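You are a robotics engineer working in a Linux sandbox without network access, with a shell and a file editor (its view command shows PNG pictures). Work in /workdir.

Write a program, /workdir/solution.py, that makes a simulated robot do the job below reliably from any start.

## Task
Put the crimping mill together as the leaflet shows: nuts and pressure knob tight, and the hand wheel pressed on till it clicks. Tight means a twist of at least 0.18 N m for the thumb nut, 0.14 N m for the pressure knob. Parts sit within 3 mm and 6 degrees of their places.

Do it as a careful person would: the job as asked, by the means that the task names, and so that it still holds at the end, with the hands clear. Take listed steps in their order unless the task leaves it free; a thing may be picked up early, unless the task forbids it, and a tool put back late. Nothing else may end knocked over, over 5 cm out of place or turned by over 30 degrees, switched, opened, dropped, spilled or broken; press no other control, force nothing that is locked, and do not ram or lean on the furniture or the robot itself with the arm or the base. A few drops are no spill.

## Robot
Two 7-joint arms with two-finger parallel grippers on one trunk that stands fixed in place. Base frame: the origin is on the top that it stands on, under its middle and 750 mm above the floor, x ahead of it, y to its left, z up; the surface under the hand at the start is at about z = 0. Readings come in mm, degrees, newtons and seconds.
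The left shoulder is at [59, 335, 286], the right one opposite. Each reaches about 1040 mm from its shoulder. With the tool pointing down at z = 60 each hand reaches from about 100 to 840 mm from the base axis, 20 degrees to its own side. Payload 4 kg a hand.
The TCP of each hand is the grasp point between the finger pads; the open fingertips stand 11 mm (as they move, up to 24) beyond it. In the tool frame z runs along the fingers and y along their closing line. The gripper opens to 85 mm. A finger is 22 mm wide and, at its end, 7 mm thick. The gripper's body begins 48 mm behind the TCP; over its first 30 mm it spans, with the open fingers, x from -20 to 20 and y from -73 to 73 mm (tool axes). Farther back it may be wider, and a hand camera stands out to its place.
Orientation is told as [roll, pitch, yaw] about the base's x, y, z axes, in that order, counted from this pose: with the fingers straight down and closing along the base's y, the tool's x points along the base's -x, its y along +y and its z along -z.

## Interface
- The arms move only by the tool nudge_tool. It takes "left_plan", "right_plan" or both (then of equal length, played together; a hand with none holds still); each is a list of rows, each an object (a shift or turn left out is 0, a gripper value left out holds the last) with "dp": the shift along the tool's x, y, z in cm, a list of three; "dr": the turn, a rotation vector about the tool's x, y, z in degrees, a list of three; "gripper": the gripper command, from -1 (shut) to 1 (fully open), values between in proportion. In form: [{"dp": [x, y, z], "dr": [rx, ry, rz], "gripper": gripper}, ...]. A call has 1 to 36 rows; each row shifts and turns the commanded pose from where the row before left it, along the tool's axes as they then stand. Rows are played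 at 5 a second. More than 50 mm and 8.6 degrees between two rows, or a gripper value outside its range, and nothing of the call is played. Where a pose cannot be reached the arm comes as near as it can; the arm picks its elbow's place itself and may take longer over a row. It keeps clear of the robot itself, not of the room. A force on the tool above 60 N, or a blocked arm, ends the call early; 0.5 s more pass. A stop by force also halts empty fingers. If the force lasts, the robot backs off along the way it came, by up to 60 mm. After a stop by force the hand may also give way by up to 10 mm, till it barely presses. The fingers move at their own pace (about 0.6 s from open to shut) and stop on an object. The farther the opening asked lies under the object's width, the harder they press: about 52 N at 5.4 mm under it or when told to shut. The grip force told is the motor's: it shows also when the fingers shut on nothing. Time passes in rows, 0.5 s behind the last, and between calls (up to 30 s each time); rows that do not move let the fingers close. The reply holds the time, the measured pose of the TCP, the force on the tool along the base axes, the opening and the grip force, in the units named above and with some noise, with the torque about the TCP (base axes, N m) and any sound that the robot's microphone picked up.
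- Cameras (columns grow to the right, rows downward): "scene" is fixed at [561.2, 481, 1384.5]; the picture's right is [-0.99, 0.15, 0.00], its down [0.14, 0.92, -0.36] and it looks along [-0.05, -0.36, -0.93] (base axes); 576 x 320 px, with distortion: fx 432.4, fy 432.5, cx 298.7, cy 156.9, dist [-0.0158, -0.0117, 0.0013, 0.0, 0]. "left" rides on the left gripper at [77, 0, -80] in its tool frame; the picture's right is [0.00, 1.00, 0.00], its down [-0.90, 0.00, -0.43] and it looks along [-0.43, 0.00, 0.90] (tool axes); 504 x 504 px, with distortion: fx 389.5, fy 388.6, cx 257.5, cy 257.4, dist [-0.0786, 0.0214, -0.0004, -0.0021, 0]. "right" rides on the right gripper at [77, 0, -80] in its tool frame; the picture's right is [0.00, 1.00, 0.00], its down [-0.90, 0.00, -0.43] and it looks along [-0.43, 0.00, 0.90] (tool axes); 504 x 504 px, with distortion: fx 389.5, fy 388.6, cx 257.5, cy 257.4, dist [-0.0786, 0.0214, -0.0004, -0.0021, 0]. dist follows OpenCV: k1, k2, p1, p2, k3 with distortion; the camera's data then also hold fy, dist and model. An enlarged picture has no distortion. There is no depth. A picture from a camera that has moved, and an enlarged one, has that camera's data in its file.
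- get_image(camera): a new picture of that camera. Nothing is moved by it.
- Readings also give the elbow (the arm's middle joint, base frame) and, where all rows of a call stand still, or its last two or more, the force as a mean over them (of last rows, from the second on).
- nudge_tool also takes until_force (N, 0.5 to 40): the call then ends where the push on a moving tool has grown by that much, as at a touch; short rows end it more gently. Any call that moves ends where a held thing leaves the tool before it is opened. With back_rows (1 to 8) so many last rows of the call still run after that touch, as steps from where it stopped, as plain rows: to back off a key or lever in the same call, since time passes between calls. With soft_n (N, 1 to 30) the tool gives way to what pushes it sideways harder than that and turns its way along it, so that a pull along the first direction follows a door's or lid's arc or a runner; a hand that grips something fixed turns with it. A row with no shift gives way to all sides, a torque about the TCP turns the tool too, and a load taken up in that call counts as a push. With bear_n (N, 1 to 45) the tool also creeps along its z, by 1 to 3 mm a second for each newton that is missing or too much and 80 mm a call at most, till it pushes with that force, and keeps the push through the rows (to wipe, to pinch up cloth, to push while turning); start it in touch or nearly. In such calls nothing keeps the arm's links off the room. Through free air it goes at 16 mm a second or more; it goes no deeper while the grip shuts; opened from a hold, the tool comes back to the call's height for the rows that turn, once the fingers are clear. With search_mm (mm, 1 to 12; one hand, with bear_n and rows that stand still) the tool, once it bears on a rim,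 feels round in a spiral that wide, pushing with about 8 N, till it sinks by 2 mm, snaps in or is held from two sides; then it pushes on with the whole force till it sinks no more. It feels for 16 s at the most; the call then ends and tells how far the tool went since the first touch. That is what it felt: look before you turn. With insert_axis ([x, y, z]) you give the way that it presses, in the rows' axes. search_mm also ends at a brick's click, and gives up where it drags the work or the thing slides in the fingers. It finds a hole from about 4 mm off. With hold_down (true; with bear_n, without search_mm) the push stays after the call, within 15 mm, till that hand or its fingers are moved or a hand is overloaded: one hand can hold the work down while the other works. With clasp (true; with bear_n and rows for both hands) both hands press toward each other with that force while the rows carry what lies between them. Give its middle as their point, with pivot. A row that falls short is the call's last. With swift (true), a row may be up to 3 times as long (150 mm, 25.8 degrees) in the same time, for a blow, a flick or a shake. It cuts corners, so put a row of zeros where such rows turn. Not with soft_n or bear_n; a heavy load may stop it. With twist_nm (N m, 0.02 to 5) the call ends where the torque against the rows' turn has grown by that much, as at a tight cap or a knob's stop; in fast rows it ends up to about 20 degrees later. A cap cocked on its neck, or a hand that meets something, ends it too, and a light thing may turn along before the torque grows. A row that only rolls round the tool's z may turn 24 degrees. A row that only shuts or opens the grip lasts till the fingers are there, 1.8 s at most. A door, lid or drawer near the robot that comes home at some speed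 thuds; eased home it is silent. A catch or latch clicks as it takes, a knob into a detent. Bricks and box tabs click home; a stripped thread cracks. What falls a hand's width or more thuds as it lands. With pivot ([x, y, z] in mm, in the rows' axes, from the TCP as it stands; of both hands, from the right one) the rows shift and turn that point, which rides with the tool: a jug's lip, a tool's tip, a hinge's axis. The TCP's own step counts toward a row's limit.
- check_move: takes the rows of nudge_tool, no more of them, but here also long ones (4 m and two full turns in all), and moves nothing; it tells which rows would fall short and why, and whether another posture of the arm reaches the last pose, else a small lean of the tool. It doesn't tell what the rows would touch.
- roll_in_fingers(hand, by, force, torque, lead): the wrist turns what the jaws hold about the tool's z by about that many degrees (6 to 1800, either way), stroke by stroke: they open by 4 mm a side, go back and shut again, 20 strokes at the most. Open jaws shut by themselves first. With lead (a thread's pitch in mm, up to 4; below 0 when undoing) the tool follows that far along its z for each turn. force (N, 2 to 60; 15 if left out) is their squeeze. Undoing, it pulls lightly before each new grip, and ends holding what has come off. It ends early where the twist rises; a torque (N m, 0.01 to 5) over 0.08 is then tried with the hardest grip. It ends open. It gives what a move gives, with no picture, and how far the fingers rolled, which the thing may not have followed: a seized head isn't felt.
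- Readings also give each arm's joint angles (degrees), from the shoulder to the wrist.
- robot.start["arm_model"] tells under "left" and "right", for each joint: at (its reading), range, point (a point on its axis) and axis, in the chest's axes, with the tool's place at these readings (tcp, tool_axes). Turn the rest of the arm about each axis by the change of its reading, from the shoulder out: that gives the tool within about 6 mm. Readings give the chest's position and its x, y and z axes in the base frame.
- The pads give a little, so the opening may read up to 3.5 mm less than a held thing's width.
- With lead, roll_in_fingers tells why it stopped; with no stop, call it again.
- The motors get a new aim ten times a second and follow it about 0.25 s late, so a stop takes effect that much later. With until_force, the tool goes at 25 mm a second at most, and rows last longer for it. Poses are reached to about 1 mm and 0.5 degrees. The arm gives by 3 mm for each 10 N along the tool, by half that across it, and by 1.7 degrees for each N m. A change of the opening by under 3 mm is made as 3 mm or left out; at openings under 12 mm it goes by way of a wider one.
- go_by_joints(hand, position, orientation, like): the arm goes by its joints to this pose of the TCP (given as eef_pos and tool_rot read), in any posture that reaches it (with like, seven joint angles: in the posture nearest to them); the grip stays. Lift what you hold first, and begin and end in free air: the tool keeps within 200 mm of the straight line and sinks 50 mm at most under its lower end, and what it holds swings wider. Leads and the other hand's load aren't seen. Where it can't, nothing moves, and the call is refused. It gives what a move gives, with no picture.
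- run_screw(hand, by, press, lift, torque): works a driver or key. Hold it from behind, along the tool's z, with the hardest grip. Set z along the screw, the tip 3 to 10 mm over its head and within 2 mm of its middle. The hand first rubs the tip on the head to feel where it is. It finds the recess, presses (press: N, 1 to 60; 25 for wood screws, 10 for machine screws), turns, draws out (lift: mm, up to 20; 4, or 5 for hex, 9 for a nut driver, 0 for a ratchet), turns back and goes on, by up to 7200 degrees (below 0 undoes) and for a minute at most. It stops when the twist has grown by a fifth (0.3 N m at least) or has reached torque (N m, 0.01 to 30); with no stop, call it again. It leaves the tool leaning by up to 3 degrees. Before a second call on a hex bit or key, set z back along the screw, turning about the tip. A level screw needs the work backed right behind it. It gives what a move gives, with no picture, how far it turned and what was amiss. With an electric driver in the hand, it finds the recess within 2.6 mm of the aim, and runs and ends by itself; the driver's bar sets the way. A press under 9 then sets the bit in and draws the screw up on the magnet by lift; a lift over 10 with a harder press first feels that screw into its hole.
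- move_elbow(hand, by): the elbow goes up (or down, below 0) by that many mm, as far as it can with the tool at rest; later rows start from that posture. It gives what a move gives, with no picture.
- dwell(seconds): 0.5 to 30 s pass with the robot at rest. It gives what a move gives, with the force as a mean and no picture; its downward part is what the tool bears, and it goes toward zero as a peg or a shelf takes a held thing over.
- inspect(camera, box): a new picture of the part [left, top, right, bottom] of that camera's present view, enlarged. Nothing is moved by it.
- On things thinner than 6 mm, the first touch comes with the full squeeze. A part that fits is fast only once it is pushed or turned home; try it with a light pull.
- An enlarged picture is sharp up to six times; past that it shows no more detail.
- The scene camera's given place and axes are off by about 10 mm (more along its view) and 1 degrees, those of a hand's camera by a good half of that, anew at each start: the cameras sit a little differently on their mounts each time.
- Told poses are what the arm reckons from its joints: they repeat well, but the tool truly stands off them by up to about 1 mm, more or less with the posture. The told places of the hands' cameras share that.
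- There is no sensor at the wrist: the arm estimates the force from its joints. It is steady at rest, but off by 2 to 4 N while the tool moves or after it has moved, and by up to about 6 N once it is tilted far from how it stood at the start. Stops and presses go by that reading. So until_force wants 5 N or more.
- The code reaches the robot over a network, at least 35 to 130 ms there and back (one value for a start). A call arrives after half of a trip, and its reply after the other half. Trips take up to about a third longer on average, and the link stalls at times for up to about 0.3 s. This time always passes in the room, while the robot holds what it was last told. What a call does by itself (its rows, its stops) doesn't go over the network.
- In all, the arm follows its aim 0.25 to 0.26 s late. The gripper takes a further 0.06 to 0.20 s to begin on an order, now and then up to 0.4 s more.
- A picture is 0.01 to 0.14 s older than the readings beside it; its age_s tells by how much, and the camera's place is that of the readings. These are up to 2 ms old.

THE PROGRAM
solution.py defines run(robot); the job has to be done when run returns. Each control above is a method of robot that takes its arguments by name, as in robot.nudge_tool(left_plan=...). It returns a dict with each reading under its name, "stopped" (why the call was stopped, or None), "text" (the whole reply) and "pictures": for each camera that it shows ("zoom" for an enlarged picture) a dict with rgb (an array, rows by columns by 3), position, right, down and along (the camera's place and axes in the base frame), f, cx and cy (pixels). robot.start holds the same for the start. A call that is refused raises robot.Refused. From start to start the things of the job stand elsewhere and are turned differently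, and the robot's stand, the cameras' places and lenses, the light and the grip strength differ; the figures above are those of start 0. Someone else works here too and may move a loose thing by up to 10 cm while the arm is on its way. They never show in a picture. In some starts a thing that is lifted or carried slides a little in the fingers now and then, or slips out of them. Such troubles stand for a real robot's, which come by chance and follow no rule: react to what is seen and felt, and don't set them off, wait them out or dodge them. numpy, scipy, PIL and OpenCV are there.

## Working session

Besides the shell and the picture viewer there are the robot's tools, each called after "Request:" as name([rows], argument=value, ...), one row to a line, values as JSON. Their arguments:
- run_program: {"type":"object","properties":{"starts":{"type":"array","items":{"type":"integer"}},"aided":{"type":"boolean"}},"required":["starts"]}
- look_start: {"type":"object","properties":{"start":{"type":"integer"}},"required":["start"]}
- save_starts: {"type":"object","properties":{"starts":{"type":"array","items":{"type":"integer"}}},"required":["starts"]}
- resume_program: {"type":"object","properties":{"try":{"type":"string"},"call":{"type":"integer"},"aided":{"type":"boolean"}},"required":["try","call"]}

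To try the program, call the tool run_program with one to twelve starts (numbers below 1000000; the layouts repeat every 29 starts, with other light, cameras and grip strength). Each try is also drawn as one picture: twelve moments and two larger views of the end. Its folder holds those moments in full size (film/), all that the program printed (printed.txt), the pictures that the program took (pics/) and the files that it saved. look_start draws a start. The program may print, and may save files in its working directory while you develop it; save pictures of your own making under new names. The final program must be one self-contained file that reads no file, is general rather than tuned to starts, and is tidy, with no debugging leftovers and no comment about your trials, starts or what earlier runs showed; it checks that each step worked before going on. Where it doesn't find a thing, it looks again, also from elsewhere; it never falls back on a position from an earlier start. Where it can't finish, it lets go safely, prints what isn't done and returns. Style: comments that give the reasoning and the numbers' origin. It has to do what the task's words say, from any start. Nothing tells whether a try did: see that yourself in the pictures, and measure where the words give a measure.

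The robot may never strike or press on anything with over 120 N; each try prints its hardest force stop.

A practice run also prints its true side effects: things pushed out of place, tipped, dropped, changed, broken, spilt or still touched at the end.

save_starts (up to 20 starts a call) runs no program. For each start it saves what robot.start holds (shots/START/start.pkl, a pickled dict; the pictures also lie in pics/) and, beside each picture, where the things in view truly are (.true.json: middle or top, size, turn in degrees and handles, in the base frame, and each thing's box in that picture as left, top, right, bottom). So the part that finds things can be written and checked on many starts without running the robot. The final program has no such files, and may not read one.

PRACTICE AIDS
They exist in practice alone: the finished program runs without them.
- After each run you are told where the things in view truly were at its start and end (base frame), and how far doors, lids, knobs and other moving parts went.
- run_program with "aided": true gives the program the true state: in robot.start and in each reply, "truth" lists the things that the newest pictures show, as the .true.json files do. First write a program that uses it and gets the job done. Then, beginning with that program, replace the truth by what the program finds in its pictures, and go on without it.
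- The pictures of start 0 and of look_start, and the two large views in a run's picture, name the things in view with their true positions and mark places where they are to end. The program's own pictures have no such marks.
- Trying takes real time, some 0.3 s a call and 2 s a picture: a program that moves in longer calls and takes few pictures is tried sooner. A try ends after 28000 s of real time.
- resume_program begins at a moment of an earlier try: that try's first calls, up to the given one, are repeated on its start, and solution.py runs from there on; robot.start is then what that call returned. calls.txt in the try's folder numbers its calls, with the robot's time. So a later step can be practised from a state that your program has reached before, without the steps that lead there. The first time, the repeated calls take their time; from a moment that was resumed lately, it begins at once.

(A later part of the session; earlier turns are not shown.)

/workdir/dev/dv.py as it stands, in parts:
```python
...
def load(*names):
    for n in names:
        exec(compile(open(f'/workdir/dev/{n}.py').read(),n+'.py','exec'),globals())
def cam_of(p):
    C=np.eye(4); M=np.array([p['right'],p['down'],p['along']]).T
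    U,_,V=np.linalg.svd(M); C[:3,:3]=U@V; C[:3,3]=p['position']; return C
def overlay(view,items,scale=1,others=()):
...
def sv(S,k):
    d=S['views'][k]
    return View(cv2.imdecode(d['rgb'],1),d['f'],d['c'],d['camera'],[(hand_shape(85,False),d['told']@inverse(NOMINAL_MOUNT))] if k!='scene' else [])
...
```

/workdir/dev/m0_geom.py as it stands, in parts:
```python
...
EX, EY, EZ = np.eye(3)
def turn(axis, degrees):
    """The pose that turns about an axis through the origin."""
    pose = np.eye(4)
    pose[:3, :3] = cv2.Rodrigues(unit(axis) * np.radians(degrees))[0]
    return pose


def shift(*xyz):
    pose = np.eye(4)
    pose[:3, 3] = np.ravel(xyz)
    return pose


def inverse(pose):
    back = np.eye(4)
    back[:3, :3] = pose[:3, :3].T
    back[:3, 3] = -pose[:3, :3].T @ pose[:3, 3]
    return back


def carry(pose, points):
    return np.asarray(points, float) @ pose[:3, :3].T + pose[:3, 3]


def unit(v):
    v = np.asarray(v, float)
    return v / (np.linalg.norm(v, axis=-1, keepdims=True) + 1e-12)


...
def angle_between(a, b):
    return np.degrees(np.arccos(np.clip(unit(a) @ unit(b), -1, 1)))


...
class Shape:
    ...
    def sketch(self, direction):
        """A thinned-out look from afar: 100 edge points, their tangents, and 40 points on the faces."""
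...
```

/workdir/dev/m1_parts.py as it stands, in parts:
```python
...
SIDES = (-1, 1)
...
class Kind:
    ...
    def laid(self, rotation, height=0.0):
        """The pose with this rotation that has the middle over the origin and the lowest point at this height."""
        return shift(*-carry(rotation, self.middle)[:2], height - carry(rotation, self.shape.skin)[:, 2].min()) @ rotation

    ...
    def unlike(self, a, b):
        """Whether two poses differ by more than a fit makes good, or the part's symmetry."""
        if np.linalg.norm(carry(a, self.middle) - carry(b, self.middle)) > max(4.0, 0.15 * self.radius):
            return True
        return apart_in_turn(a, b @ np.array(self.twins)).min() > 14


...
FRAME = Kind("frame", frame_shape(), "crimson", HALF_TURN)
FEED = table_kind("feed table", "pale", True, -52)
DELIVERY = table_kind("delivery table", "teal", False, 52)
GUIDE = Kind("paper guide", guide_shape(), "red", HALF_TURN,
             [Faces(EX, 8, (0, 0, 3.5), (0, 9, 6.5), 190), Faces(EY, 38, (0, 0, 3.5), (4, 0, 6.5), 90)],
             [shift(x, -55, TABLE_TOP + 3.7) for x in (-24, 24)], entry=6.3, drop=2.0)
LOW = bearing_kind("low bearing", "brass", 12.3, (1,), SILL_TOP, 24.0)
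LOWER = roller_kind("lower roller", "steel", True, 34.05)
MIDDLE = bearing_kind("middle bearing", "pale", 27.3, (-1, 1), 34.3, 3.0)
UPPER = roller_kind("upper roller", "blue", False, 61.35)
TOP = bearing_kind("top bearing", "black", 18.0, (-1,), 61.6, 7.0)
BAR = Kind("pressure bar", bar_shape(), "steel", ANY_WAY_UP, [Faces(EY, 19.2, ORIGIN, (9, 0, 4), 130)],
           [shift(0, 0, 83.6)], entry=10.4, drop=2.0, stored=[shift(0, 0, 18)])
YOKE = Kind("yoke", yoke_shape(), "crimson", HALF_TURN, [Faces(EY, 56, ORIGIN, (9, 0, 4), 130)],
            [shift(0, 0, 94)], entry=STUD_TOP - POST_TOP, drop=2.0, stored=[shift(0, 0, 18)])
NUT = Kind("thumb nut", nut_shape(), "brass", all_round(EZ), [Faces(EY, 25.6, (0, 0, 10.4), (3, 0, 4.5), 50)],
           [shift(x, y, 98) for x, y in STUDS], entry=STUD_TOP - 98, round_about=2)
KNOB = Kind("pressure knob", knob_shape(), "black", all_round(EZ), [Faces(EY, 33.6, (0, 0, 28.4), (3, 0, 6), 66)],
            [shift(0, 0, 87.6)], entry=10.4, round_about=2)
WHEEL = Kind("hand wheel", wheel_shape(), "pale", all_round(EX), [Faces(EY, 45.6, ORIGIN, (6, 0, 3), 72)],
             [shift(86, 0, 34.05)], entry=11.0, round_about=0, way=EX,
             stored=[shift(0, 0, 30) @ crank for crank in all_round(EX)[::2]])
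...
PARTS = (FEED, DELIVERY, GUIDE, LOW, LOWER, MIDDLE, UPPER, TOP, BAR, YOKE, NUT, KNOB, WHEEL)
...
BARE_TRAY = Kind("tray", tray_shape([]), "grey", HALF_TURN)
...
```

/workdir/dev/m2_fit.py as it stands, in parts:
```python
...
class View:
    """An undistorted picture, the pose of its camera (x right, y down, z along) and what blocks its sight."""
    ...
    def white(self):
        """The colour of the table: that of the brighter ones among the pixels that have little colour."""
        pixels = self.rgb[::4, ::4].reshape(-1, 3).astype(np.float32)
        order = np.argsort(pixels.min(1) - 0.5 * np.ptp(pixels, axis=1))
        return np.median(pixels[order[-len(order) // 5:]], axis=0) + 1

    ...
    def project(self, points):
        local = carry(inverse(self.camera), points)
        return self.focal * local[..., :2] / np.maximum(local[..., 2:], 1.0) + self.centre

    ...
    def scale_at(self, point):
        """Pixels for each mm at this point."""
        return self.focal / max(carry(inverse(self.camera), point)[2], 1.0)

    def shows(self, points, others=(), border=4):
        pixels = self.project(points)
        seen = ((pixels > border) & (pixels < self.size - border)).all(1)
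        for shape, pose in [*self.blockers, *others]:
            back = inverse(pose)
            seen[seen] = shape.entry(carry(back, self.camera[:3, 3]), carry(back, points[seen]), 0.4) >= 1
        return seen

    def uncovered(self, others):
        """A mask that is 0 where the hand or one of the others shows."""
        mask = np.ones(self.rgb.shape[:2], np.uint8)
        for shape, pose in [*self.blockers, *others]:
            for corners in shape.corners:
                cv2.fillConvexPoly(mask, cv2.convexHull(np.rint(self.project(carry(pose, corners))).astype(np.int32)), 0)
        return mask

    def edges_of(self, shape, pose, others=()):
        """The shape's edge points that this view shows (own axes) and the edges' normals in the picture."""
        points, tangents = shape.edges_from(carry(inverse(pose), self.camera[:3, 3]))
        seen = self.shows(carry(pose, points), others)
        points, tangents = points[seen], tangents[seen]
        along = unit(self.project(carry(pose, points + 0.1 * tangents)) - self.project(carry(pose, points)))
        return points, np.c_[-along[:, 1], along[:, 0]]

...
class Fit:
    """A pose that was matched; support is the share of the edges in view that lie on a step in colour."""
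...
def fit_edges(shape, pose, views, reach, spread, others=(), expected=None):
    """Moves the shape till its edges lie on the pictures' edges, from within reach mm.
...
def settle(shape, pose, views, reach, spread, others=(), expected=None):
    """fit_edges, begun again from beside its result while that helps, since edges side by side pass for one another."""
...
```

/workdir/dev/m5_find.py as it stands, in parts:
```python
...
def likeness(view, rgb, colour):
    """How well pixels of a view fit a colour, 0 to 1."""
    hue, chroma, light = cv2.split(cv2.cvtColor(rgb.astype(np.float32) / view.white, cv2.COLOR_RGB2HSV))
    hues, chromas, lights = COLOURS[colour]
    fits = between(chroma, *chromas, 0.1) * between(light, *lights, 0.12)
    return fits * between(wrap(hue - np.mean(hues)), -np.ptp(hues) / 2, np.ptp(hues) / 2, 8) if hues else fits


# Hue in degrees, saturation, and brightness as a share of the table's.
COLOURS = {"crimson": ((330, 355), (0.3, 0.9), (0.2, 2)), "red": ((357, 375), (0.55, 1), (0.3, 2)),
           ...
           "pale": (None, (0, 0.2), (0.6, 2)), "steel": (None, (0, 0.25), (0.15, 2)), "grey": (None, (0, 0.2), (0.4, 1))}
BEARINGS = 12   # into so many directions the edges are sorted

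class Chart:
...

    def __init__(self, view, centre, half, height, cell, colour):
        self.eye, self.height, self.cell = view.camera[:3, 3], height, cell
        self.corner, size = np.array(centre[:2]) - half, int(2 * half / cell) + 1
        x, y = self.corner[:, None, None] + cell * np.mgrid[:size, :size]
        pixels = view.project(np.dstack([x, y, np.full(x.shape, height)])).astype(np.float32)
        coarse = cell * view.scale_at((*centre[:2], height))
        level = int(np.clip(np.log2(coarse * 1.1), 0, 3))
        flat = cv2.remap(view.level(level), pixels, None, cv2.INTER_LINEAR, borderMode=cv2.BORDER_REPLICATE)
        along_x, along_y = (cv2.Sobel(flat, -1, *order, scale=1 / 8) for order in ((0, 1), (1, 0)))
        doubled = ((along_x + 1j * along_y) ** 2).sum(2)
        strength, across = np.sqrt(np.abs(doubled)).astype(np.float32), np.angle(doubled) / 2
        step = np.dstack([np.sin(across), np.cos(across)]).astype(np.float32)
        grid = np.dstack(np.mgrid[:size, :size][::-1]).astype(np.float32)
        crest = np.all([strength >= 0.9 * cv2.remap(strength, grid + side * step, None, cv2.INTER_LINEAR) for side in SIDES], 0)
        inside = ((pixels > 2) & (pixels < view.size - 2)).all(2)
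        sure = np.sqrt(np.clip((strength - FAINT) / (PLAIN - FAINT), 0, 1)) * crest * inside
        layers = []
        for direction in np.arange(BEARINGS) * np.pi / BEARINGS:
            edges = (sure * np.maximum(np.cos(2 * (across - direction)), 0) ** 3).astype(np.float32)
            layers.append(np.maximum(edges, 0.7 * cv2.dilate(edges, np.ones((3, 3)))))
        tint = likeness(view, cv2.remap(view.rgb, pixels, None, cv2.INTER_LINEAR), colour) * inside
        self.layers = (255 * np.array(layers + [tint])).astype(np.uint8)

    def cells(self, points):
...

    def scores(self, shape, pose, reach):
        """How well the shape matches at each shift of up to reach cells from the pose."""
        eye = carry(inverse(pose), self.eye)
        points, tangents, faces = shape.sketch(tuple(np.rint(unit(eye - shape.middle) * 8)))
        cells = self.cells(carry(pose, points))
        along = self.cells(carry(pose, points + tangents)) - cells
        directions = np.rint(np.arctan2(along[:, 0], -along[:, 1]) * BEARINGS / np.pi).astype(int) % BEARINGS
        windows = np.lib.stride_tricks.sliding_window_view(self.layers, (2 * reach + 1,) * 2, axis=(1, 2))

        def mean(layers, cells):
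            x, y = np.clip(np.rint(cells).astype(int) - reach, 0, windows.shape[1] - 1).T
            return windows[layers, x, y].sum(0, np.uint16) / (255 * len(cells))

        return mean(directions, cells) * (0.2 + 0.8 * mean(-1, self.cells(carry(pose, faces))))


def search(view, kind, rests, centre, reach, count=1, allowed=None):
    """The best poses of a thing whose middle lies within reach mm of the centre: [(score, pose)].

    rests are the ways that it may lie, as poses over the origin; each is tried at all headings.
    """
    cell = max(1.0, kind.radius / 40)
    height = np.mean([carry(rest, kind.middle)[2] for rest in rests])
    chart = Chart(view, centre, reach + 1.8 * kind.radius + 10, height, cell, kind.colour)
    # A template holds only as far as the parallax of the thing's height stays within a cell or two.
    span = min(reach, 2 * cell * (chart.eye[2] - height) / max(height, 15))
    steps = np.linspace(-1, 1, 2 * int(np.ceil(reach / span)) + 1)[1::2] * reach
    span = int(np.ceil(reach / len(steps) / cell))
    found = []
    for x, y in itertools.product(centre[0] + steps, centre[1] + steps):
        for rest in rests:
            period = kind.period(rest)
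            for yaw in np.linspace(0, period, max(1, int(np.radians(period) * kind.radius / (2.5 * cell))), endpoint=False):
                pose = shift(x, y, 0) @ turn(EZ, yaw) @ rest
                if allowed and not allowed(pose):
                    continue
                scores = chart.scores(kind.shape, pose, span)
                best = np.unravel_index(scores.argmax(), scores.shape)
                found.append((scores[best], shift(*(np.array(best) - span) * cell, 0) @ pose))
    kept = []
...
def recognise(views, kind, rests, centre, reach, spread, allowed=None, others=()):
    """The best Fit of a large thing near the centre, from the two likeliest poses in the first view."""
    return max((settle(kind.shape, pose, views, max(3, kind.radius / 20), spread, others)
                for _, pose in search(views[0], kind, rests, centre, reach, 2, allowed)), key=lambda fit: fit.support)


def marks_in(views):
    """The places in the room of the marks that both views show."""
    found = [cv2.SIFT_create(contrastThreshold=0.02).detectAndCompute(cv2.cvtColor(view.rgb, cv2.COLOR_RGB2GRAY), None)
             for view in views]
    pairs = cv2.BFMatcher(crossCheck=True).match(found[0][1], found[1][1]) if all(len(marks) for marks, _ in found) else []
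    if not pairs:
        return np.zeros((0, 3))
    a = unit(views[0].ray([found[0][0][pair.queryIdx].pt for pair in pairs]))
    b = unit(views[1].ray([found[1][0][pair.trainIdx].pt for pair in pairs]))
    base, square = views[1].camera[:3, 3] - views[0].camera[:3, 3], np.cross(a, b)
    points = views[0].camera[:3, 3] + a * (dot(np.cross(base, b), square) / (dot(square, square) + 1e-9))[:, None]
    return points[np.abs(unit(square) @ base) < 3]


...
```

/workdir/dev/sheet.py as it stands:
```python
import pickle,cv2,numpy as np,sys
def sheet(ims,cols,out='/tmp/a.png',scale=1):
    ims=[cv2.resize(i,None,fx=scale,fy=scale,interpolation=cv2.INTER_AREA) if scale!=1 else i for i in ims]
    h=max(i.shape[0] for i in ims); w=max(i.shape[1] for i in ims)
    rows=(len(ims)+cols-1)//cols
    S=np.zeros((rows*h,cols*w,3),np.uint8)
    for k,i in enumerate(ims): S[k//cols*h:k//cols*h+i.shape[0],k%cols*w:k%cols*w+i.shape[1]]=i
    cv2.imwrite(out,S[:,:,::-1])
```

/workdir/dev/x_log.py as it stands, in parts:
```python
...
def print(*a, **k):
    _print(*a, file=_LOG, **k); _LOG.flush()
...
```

```bash
cd /workdir/dev; python3 - <<'E'
s=open('m5_find.py').read()
a=s.index('# Hue in degrees'); b=s.index('BEARINGS =')
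s=s[:a]+'''# Hue in degrees, saturation and brightness, as measured in pictures that were scaled to make the table white.
COLOURS = {"crimson": ((332, 350), (0.33, 0.9), (0.2, 2)), "red": ((357, 372), (0.4, 1), (0.3, 2)),
           "brass": ((36, 56), (0.5, 1), (0.15, 2)), "teal": ((175, 195), (0.18, 0.5), (0.4, 2)),
           "blue": ((200, 225), (0.3, 1), (0.1, 2)), "black": (None, (0, 0.3), (0, 0.48)),
           "pale": (None, (0, 0.08), (0.72, 2)), "steel": (None, (0, 0.12), (0.4, 2)),
           "grey": ((200, 260), (0.04, 0.15), (0.55, 0.88))}
'''+s[b:]
s=s.replace("BEARINGS","DIRECTIONS")
s=s.replace("def __init__(self, view, centre, half, height, cell, colour):","def __init__(self, view, centre, half, height, cell, colour, others):")
s=s.replace("colour) * inside\n","colour) * inside\n        tint *= cv2.remap(view.uncovered(others), pixels, None, cv2.INTER_NEAREST)\n")
s=s.replace("def search(view, kind, rests, centre, reach, count=1, allowed=None):","def search(view, kind, rests, centre, reach, count=1, allowed=None, others=()):")
s=s.replace("cell, kind.colour)","cell, kind.colour, others)")
s=s.replace('''        for rest in rests:
            period''','''        if not chart.tinted_near((x, y), span + kind.radius / cell):
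            continue
        for rest in rests:
            period''')
s=s.replace('''    def scores(self''','''    def tinted_near(self, place, cells):
        low, high = (np.clip((place - self.corner) / self.cell + side * cells, 0, None).astype(int) for side in SIDES)
        return np.count_nonzero(self.layers[-1, low[0]:high[0], low[1]:high[1]] > 128) > 20

    def scores(self''')
s=s.replace('''centre, reach, 2, allowed)), key=lambda fit: fit.support)''','''centre, reach, 2, allowed, others)),
               key=lambda fit: fit.support, default=Fit(shift(*centre[:2], 0), 0.0, 0, None))''')
open('m5_find.py','w').write(s)
E
cat > t.py <<'E'
from dv import *
def guess(scene,T):
    c=search(scene,FRAME,[np.eye(4)],(500,0),400)[0][1][:3,3]; trays=[]
    for s,P in search(scene,BARE_TRAY,[np.eye(4)],c,400,40):
        if np.linalg.norm(P[:3,3]-c)>200 and all(np.linalg.norm(P[:3,3]-q)>300 for _,q in trays): trays.append((s,P[:3,3]))
    g={t['name']:t for t in T}
    bar=g['pressure bar']; lr=g['lower roller']
    def ctr(t,off,dy): return carry(shift(*t['centre'][:2],0)@turn(EZ,t['yaw']+dy),off)
    tt=[ctr(bar,(45,-40,0),0),ctr(lr,(-12,-46,0),-90)]
    return '%3.0f'%np.linalg.norm(c[:2]-g['mill frame']['centre'][:2]),['%.2f:%.0f'%(s,min(np.linalg.norm(q-p) for p in tt)) for s,q in trays[:3]]
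for f in sorted(glob.glob('../runs/026*/survey.pkl')):
    S=pickle.load(open(f,'rb')); print(f[-18:-11],*guess(sv(S,'scene'),S['truth'].values()))
for n in (5,6,7,8,9,11,12,14,16,17,20,22,23,25,27,28):
    p=pickle.load(open(f'../shots/{n}/start.pkl','rb'))['pictures']['scene']; j=json.load(open(f'../shots/{n}/pics/000_scene.true.json'))
    print(n,*guess(View(p['rgb'],p['f'],(p['cx'],p['cy']),cam_of(p)),j['things'] if isinstance(j,dict) else j))
E
python3 t.py
```

```text
_start0   6 ['0.48:28']
_start1  17 ['0.51:1', '0.45:13']
start10  13 ['0.56:12', '0.25:95']
start13   9 ['0.60:25', '0.43:52']
start15  10 ['0.62:5', '0.24:29']
start18  19 ['0.51:15', '0.48:9']
start19  30 ['0.63:11', '0.45:34']
_start2  15 ['0.67:6', '0.34:7']
start21  11 ['0.56:11', '0.38:26']
start24  15 ['0.50:31', '0.44:26']
start26  17 ['0.54:23', '0.47:23']
_start4  10 ['0.65:9', '0.34:16']
5  17 ['0.60:16', '0.50:35']
6  15 ['0.64:27', '0.56:33']
7  32 ['0.50:21', '0.33:92']
8   1 ['0.53:30', '0.44:13']
9   6 ['0.45:14', '0.43:34']
11   5 ['0.58:10', '0.25:34']
12  13 ['0.56:26', '0.17:43']
14   4 ['0.51:8', '0.44:7']
16  13 ['0.50:39']
17  22 ['0.53:35', '0.13:546']
20   7 ['0.62:10', '0.24:71']
22  24 ['0.67:21', '0.44:56']
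23  11 ['0.42:24', '0.14:73']
25   5 ['0.56:27', '0.19:83']
27  28 ['0.67:31', '0.30:94']
28  26 ['0.48:22', '0.40:18']
```

```bash
cd /workdir/dev; python3 - <<'E'
s=open('m5_find.py').read()
a=s.index('def marks_in')
s=s[:a]+'''def tint_of(views, kind, pose, others):
    """The share of a thing's faces that show its colour."""
    shares = []
    for view in views:
        eye = carry(inverse(pose), view.camera[:3, 3])
        points = carry(pose, kind.shape.sketch(tuple(np.rint(unit(eye - kind.middle) * 8)))[2])
        x, y = view.project(points[view.shows(points, others)]).astype(int).T
        shares += list(likeness(view, view.rgb[y, x][None], kind.colour)[0]) if len(x) else []
    return np.mean(shares) if shares else 0.0


def pick_out(views, kind, centre, reach, others):
    """The likeliest Fit of a part within reach mm of the centre, however it lies; its merit is 0 to 1."""
    rests = [shift(0, 0, 3) @ rest for rest in kind.rests] + kind.stored
    # A small part may lie tipped on a tray's rim, by up to 30 degrees.
    tipped = [kind.laid(turn(turn(EZ, way)[:3, 0], 24) @ rest, 3) for rest in kind.rests for way in range(0, 360, 45)
              if kind.radius < 25 and kind.round_about is None]
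    places, fits = [], []
    for _, pose, view in sorted(((*found, view) for view in views for found in search(view, kind, rests, centre, reach, 20, None, others)),
                                key=lambda found: -found[0]):
        middle = carry(pose, kind.middle)
        if len(places) < 3 and all(np.linalg.norm(middle - place) > kind.radius for place in places):
            places.append(middle)
            starts = search(view, kind, rests, middle, 8, 4, None, others) + search(view, kind, tipped, middle, 8, 4, None, others)
            fits += [fit_edges(kind.shape, start, views, 3, (4, 4, 4, 6, 6, 6), others) for _, start in starts]
    for fit in fits:
        fit.tint = tint_of(views, kind, fit.pose, others)
        fit.merit = fit.support * min(1.0, 0.3 + fit.tint)
    return sorted(fits, key=lambda fit: -fit.merit)


'''+s[a:]
s=s.replace('''    cell = max(1.0, kind.radius / 40)
''','''    if not rests:
        return []
    cell = max(1.0, kind.radius / 40)
''')
open('m5_find.py','w').write(s)
E
cat > t.py <<'E'
from dv import *
ORDER=[(DELIVERY,YOKE,FEED,BAR,WHEEL,KNOB,NUT),(UPPER,LOWER,GUIDE,LOW,TOP,MIDDLE)]
for n in map(int,sys.argv[1:]):
    S=pickle.load(open(f'../runs/026_start{n}/survey.pkl','rb')); ims=[]
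    for t in (0,1):
        V=[sv(S,f'tray{t}{a}') for a in 'ab']; others=[(FRAME.shape,S['frame'])]
        for k in ORDER[t]:
            for i in range(len(k.seats)+1):
                t0=time.time(); fs=pick_out(V,k,S[f'T{t}'][:3,3],250,others)
                if not fs: print(k.name,'none'); continue
                f=fs[0]; m=carry(f.pose,k.middle)
                if i==len(k.seats): print(' || extra %.2f'%f.merit); continue
                tr=[x for x in S['truth'].values() if x['name'].endswith(k.name)]; x=min(tr,key=lambda x:np.linalg.norm(x['centre']-m)) if tr else None
                alt=next((g for g in fs if k.unlike(f.pose,g.pose)),f)
                print(n,'%-8s'%k.name[:8],'%.2f t%.2f n%d'%(f.support,f.tint,f.count),(m-x['centre']).round(0) if x else m.round(0),'tilt %.0f/%s'%(angle_between(f.pose[:3,2],EZ),x and x['tilt']),'alt %.2f n%d %.0f'%(alt.merit,alt.count,angle_between(alt.pose[:3,2],EZ)),'%.0fs'%(time.time()-t0),end='' if i==len(k.seats)-1 else '\n')
                others.append((k.shape,f.pose))
        ims.append(overlay(V[0],others[1:]))
    sheet(ims,2,f'/tmp/s{n}.png',scale=.8)
E
python3 t.py 0 > /tmp/o0 & python3 t.py 21 > /tmp/o1; wait; cat /tmp/o0 /tmp/o1
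```

```text
0 delivery 0.97 t1.00 n425 [-0.  1.  1.] tilt 0/0 alt 0.22 n708 178 1sdelivery table none
0 yoke     0.98 t0.97 n577 [ 0.  1. -0.] tilt 0/0 alt 0.62 n577 176 1syoke none
0 feed tab 0.85 t0.97 n562 [0. 1. 0.] tilt 0/0 alt 0.81 n562 0 6s || extra 0.27
0 pressure 0.91 t0.98 n524 [-0.  1. -0.] tilt 1/0 alt 0.48 n459 89 1s || extra 0.48
0 hand whe 0.74 t0.78 n485 [118. 143.  31.] tilt 32/None alt 0.71 n483 150 35s || extra 0.64
0 pressure 0.69 t1.00 n282 [160. 239.  23.] tilt 4/None alt 0.47 n175 87 3s || extra 0.47
0 thumb nu 0.81 t0.90 n247 [-1.  1.  0.] tilt 2/0 alt 0.73 n269 2 1s
0 thumb nu 0.87 t0.54 n269 [-0.  1. -0.] tilt 2/0 alt 0.47 n271 44 1s || extra 0.33
0 upper ro 0.75 t0.71 n629 [-0. -1. -1.] tilt 1/90 alt 0.42 n623 1 1s || extra 0.06
0 lower ro 0.55 t0.87 n724 [ 0. -2. -1.] tilt 0/90 alt 0.37 n724 1 2s || extra 0.21
0 paper gu 0.97 t0.95 n290 [-1. -1.  0.] tilt 1/0 alt 0.91 n333 1 2s
0 paper gu 0.91 t0.96 n333 [-1. -1.  0.] tilt 1/0 alt 0.65 n442 180 1s || extra 0.29
0 low bear 0.89 t0.92 n386 [-1. -0. -0.] tilt 3/0 alt 0.76 n325 178 2s
0 low bear 0.75 t0.69 n370 [-1. -1.  0.] tilt 1/0 alt 0.70 n317 179 1s || extra 0.13
0 top bear 0.90 t0.99 n386 [-0. -1.  0.] tilt 1/0 alt 0.81 n335 2 5s
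0 top bear 0.81 t0.89 n335 [-1. -1.  0.] tilt 2/0 alt 0.62 n148 3 4s || extra 0.65
0 middle b 0.91 t0.83 n550 [-1. -0. -1.] tilt 27/27 alt 0.56 n469 109 4s
0 middle b 0.85 t0.86 n570 [-1. -1. -0.] tilt 0/0 alt 0.54 n428 19 3s || extra 0.48
21 delivery 0.94 t0.96 n419 [-1.  0.  0.] tilt 0/0 alt 0.33 n647 179 2s || extra 0.19
21 yoke     0.99 t0.96 n541 [-1.  1. -0.] tilt 0/0 alt 0.60 n600 177 1syoke none
21 feed tab 0.83 t0.99 n564 [-0.  1.  0.] tilt 1/0 alt 0.78 n564 1 6s || extra 0.29
21 pressure 0.77 t0.95 n532 [-0.  0.  0.] tilt 2/0 alt 0.50 n503 94 1s || extra 0.50
21 hand whe 0.67 t0.75 n419 [ 88. 177.  32.] tilt 93/None alt 0.53 n407 5 33s || extra 0.46
21 pressure 0.55 t0.97 n284 [135. 264.  21.] tilt 3/None alt 0.36 n369 54 3s || extra 0.51
21 thumb nu 0.89 t0.91 n248 [-1.  1. -0.] tilt 3/0 alt 0.83 n250 2 1s
21 thumb nu 0.83 t0.93 n250 [ 29. -49.  -1.] tilt 2/0 alt 0.52 n276 44 1sthumb nut none
21 upper ro 0.76 t0.71 n630 [ 1. -0.  0.] tilt 2/90 alt 0.58 n628 2 1supper roller none
21 lower ro 0.54 t0.86 n740 [ 1.  1. -5.] tilt 2/90 alt 0.38 n729 1 2s || extra 0.27
21 paper gu 0.80 t0.97 n315 [ 2.  2. -3.] tilt 1/0 alt 0.76 n313 22 3s
21 paper gu 0.66 t0.92 n238 [-1. -1.  0.] tilt 22/16 alt 0.64 n236 5 3s || extra 0.35
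21 low bear 0.91 t0.80 n378 [ 1.  1. -0.] tilt 2/0 alt 0.82 n316 178 2s
21 low bear 0.88 t0.57 n428 [-0. -1.  1.] tilt 1/0 alt 0.65 n370 179 1slow bearing none
21 top bear 0.78 t0.91 n204 [ 0. -2.  2.] tilt 1/0 alt 0.77 n426 1 5s
21 top bear 0.77 t0.97 n426 [1. 1. 0.] tilt 1/0 alt 0.63 n490 179 3s || extra 0.52
21 middle b 0.85 t0.79 n453 [1. 0. 0.] tilt 1/0 alt 0.83 n542 91 4s
21 middle b 0.83 t0.94 n542 [-0.  1.  1.] tilt 91/90 alt 0.59 n558 111 4s || extra 0.40
```

```bash
cd /workdir/dev; cat > t2.py <<'E'
from dv import *
ORDER=[(DELIVERY,YOKE,FEED,BAR,WHEEL,KNOB,NUT),(UPPER,LOWER,GUIDE,LOW,TOP,MIDDLE)]
for n in map(int,sys.argv[1:]):
    S=pickle.load(open(f'../runs/026_start{n}/survey.pkl','rb')); out=[]
    for t in (0,1):
        V=[sv(S,f'tray{t}{a}') for a in 'ab']; others=[(FRAME.shape,S['frame'])]
        for k in ORDER[t]:
            for i in range(len(k.seats)+1):
                fs=pick_out(V,k,S[f'T{t}'][:3,3],250,others)
                if not fs: continue
                f=fs[0]; out.append((t,k.name,i==len(k.seats),f.pose,f.support,f.tint,f.count,[(g.pose,g.support,g.tint,g.count) for g in fs[:8]]))
                if i<len(k.seats): others.append((k.shape,f.pose))
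    pickle.dump(out,open(f'/tmp/det{n}.pkl','wb'))
E
cat > crops.py <<'E'
from dv import *
K={k.name:k for k in PARTS}
def crop(v,k,P,txt,size=130):
    m=carry(P,k.middle); u=v.project(m); h=k.radius*1.5*v.scale_at(m); s=size/(2*h)
    A=np.array([[s,0,size/2-s*u[0]],[0,s,size/2-s*u[1]]])
    im=cv2.warpAffine(v.rgb,A,(size,size),flags=cv2.INTER_CUBIC)
    for q in v.project(carry(P,v.edges_of(k.shape,P)[0]))[::2]:
        q=A@(*q,1); cv2.circle(im,(int(q[0]*16),int(q[1]*16)),9,(0,255,0),-1,cv2.LINE_AA,4)
    cv2.putText(im,txt,(2,11),0,.38,(255,255,0),1,cv2.LINE_AA); return im
E
(python3 t2.py 0 1 2 10 13 & python3 t2.py 15 19 21 24 26; wait) 2>&1 | tail; cat > t.py <<'E'
from crops import *
ims=[];ims2=[]
for n in (0,1,2,10,13,15,19,21,24,26):
    S=pickle.load(open(f'../runs/026_start{n}/survey.pkl','rb')); V={t:[sv(S,f'tray{t}{a}') for a in 'ab'] for t in (0,1)}
    for t,name,extra,P,s,ti,c,_ in pickle.load(open(f'/tmp/det{n}.pkl','rb')):
        m=s*min(1,.3+ti)
        if extra and m>.45: ims+=[crop(v,K[name],P,f'{n} {name[:5]} {s:.2f} {ti:.1f}') for v in V[t]]
        if not extra and m<.62 and name!='lower roller': ims2+=[crop(v,K[name],P,f'{n} {name[:5]} {s:.2f} {ti:.1f}') for v in V[t]]
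print(len(ims),len(ims2)); sheet(ims[:60],12); sheet(ims2,12,'/tmp/b.png')
E
python3 t.py
```

```text
Still running in the background as job /tmp/bash_jobs.1000/6f146b6f1c72 (pid 4914).
```

View /tmp/a.png

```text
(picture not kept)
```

View /tmp/b.png

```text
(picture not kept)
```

```bash
J=/tmp/bash_jobs.1000/6f146b6f1c72; for i in $(seq 50); do [ -f $J/rc ] && break; sleep 10; done; cat $J/rc $J/stdout $J/stderr; ls -la /tmp/det*.pkl /tmp/a.png /tmp/b.png
```

```text
0
60 36
-rw-r--r-- 1 agent agent 1679866 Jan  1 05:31 /tmp/a.png
-rw-r--r-- 1 agent agent  950725 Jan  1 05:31 /tmp/b.png
-rw-r--r-- 1 agent agent   43838 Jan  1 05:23 /tmp/det0.pkl
-rw-r--r-- 1 agent agent   43855 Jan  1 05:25 /tmp/det1.pkl
-rw-r--r-- 1 agent agent   41407 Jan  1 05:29 /tmp/det10.pkl
-rw-r--r-- 1 agent agent   43846 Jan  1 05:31 /tmp/det13.pkl
-rw-r--r-- 1 agent agent   44651 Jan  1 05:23 /tmp/det15.pkl
-rw-r--r-- 1 agent agent   43029 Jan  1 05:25 /tmp/det19.pkl
-rw-r--r-- 1 agent agent   44661 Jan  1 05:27 /tmp/det2.pkl
-rw-r--r-- 1 agent agent   40572 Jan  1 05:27 /tmp/det21.pkl
-rw-r--r-- 1 agent agent   47107 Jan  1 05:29 /tmp/det24.pkl
-rw-r--r-- 1 agent agent   43833 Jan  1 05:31 /tmp/det26.pkl
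```

View /tmp/a.png

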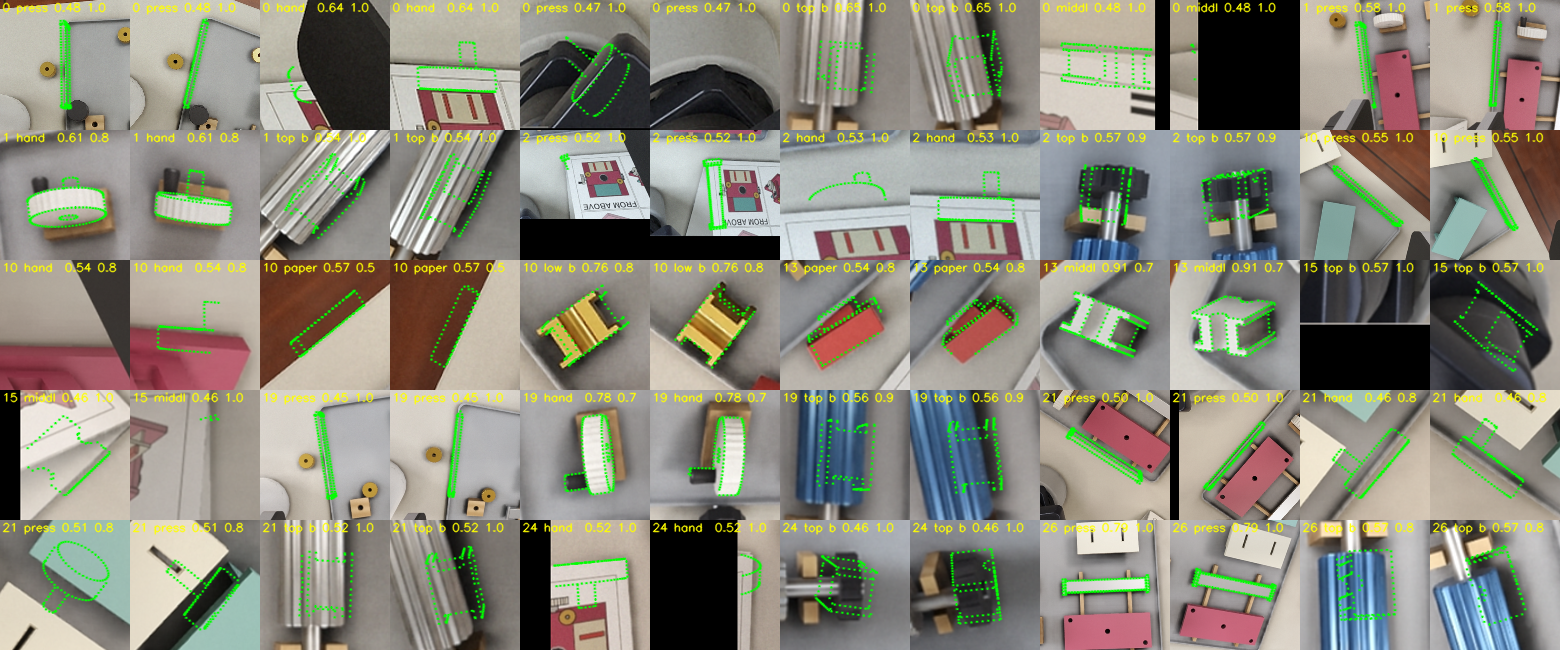

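View /tmp/b.png

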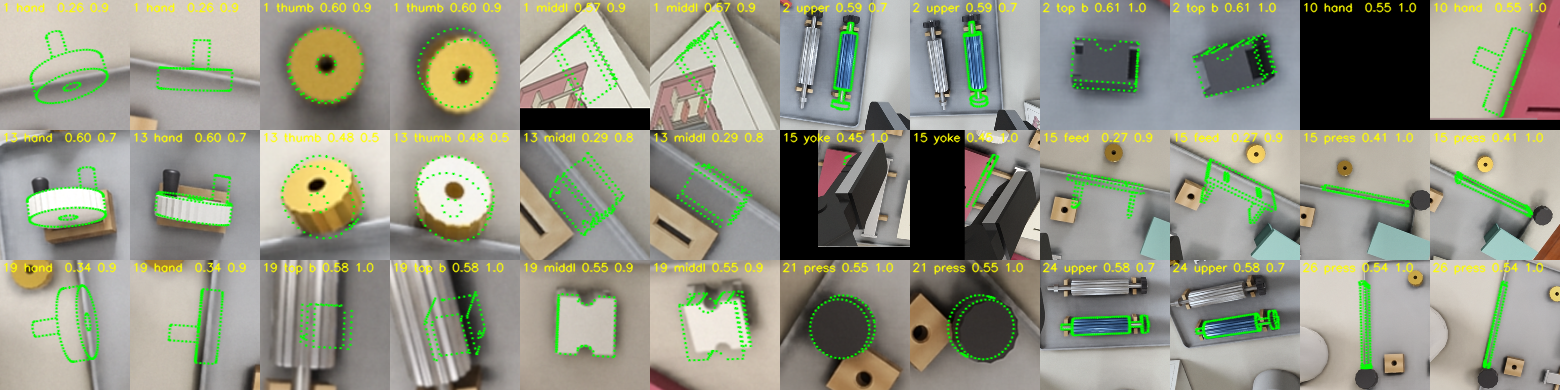

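```bash
cd /workdir/dev; ls ../runs/026_start24/film | tr '\n' ' '; cat > t.py <<'E'
from dv import *
fs=sorted(glob.glob('../runs/026_start24/film/*'))
ims=[cv2.imread(f)[:,:,::-1] for f in fs[-2:]]; print([i.shape for i in ims]); sheet(ims,2,scale=700/ims[0].shape[1])
E
python3 t.py
```

```text
00_0s.png 01_19s.png 02_21s.png 03_34s.png 04_50s.png 05_56s.png 06_71s.png 07_81s.png 08_95s.png 09_112s.png 10_119s.png 11_130s.png [(400, 640, 3), (400, 640, 3)]
```

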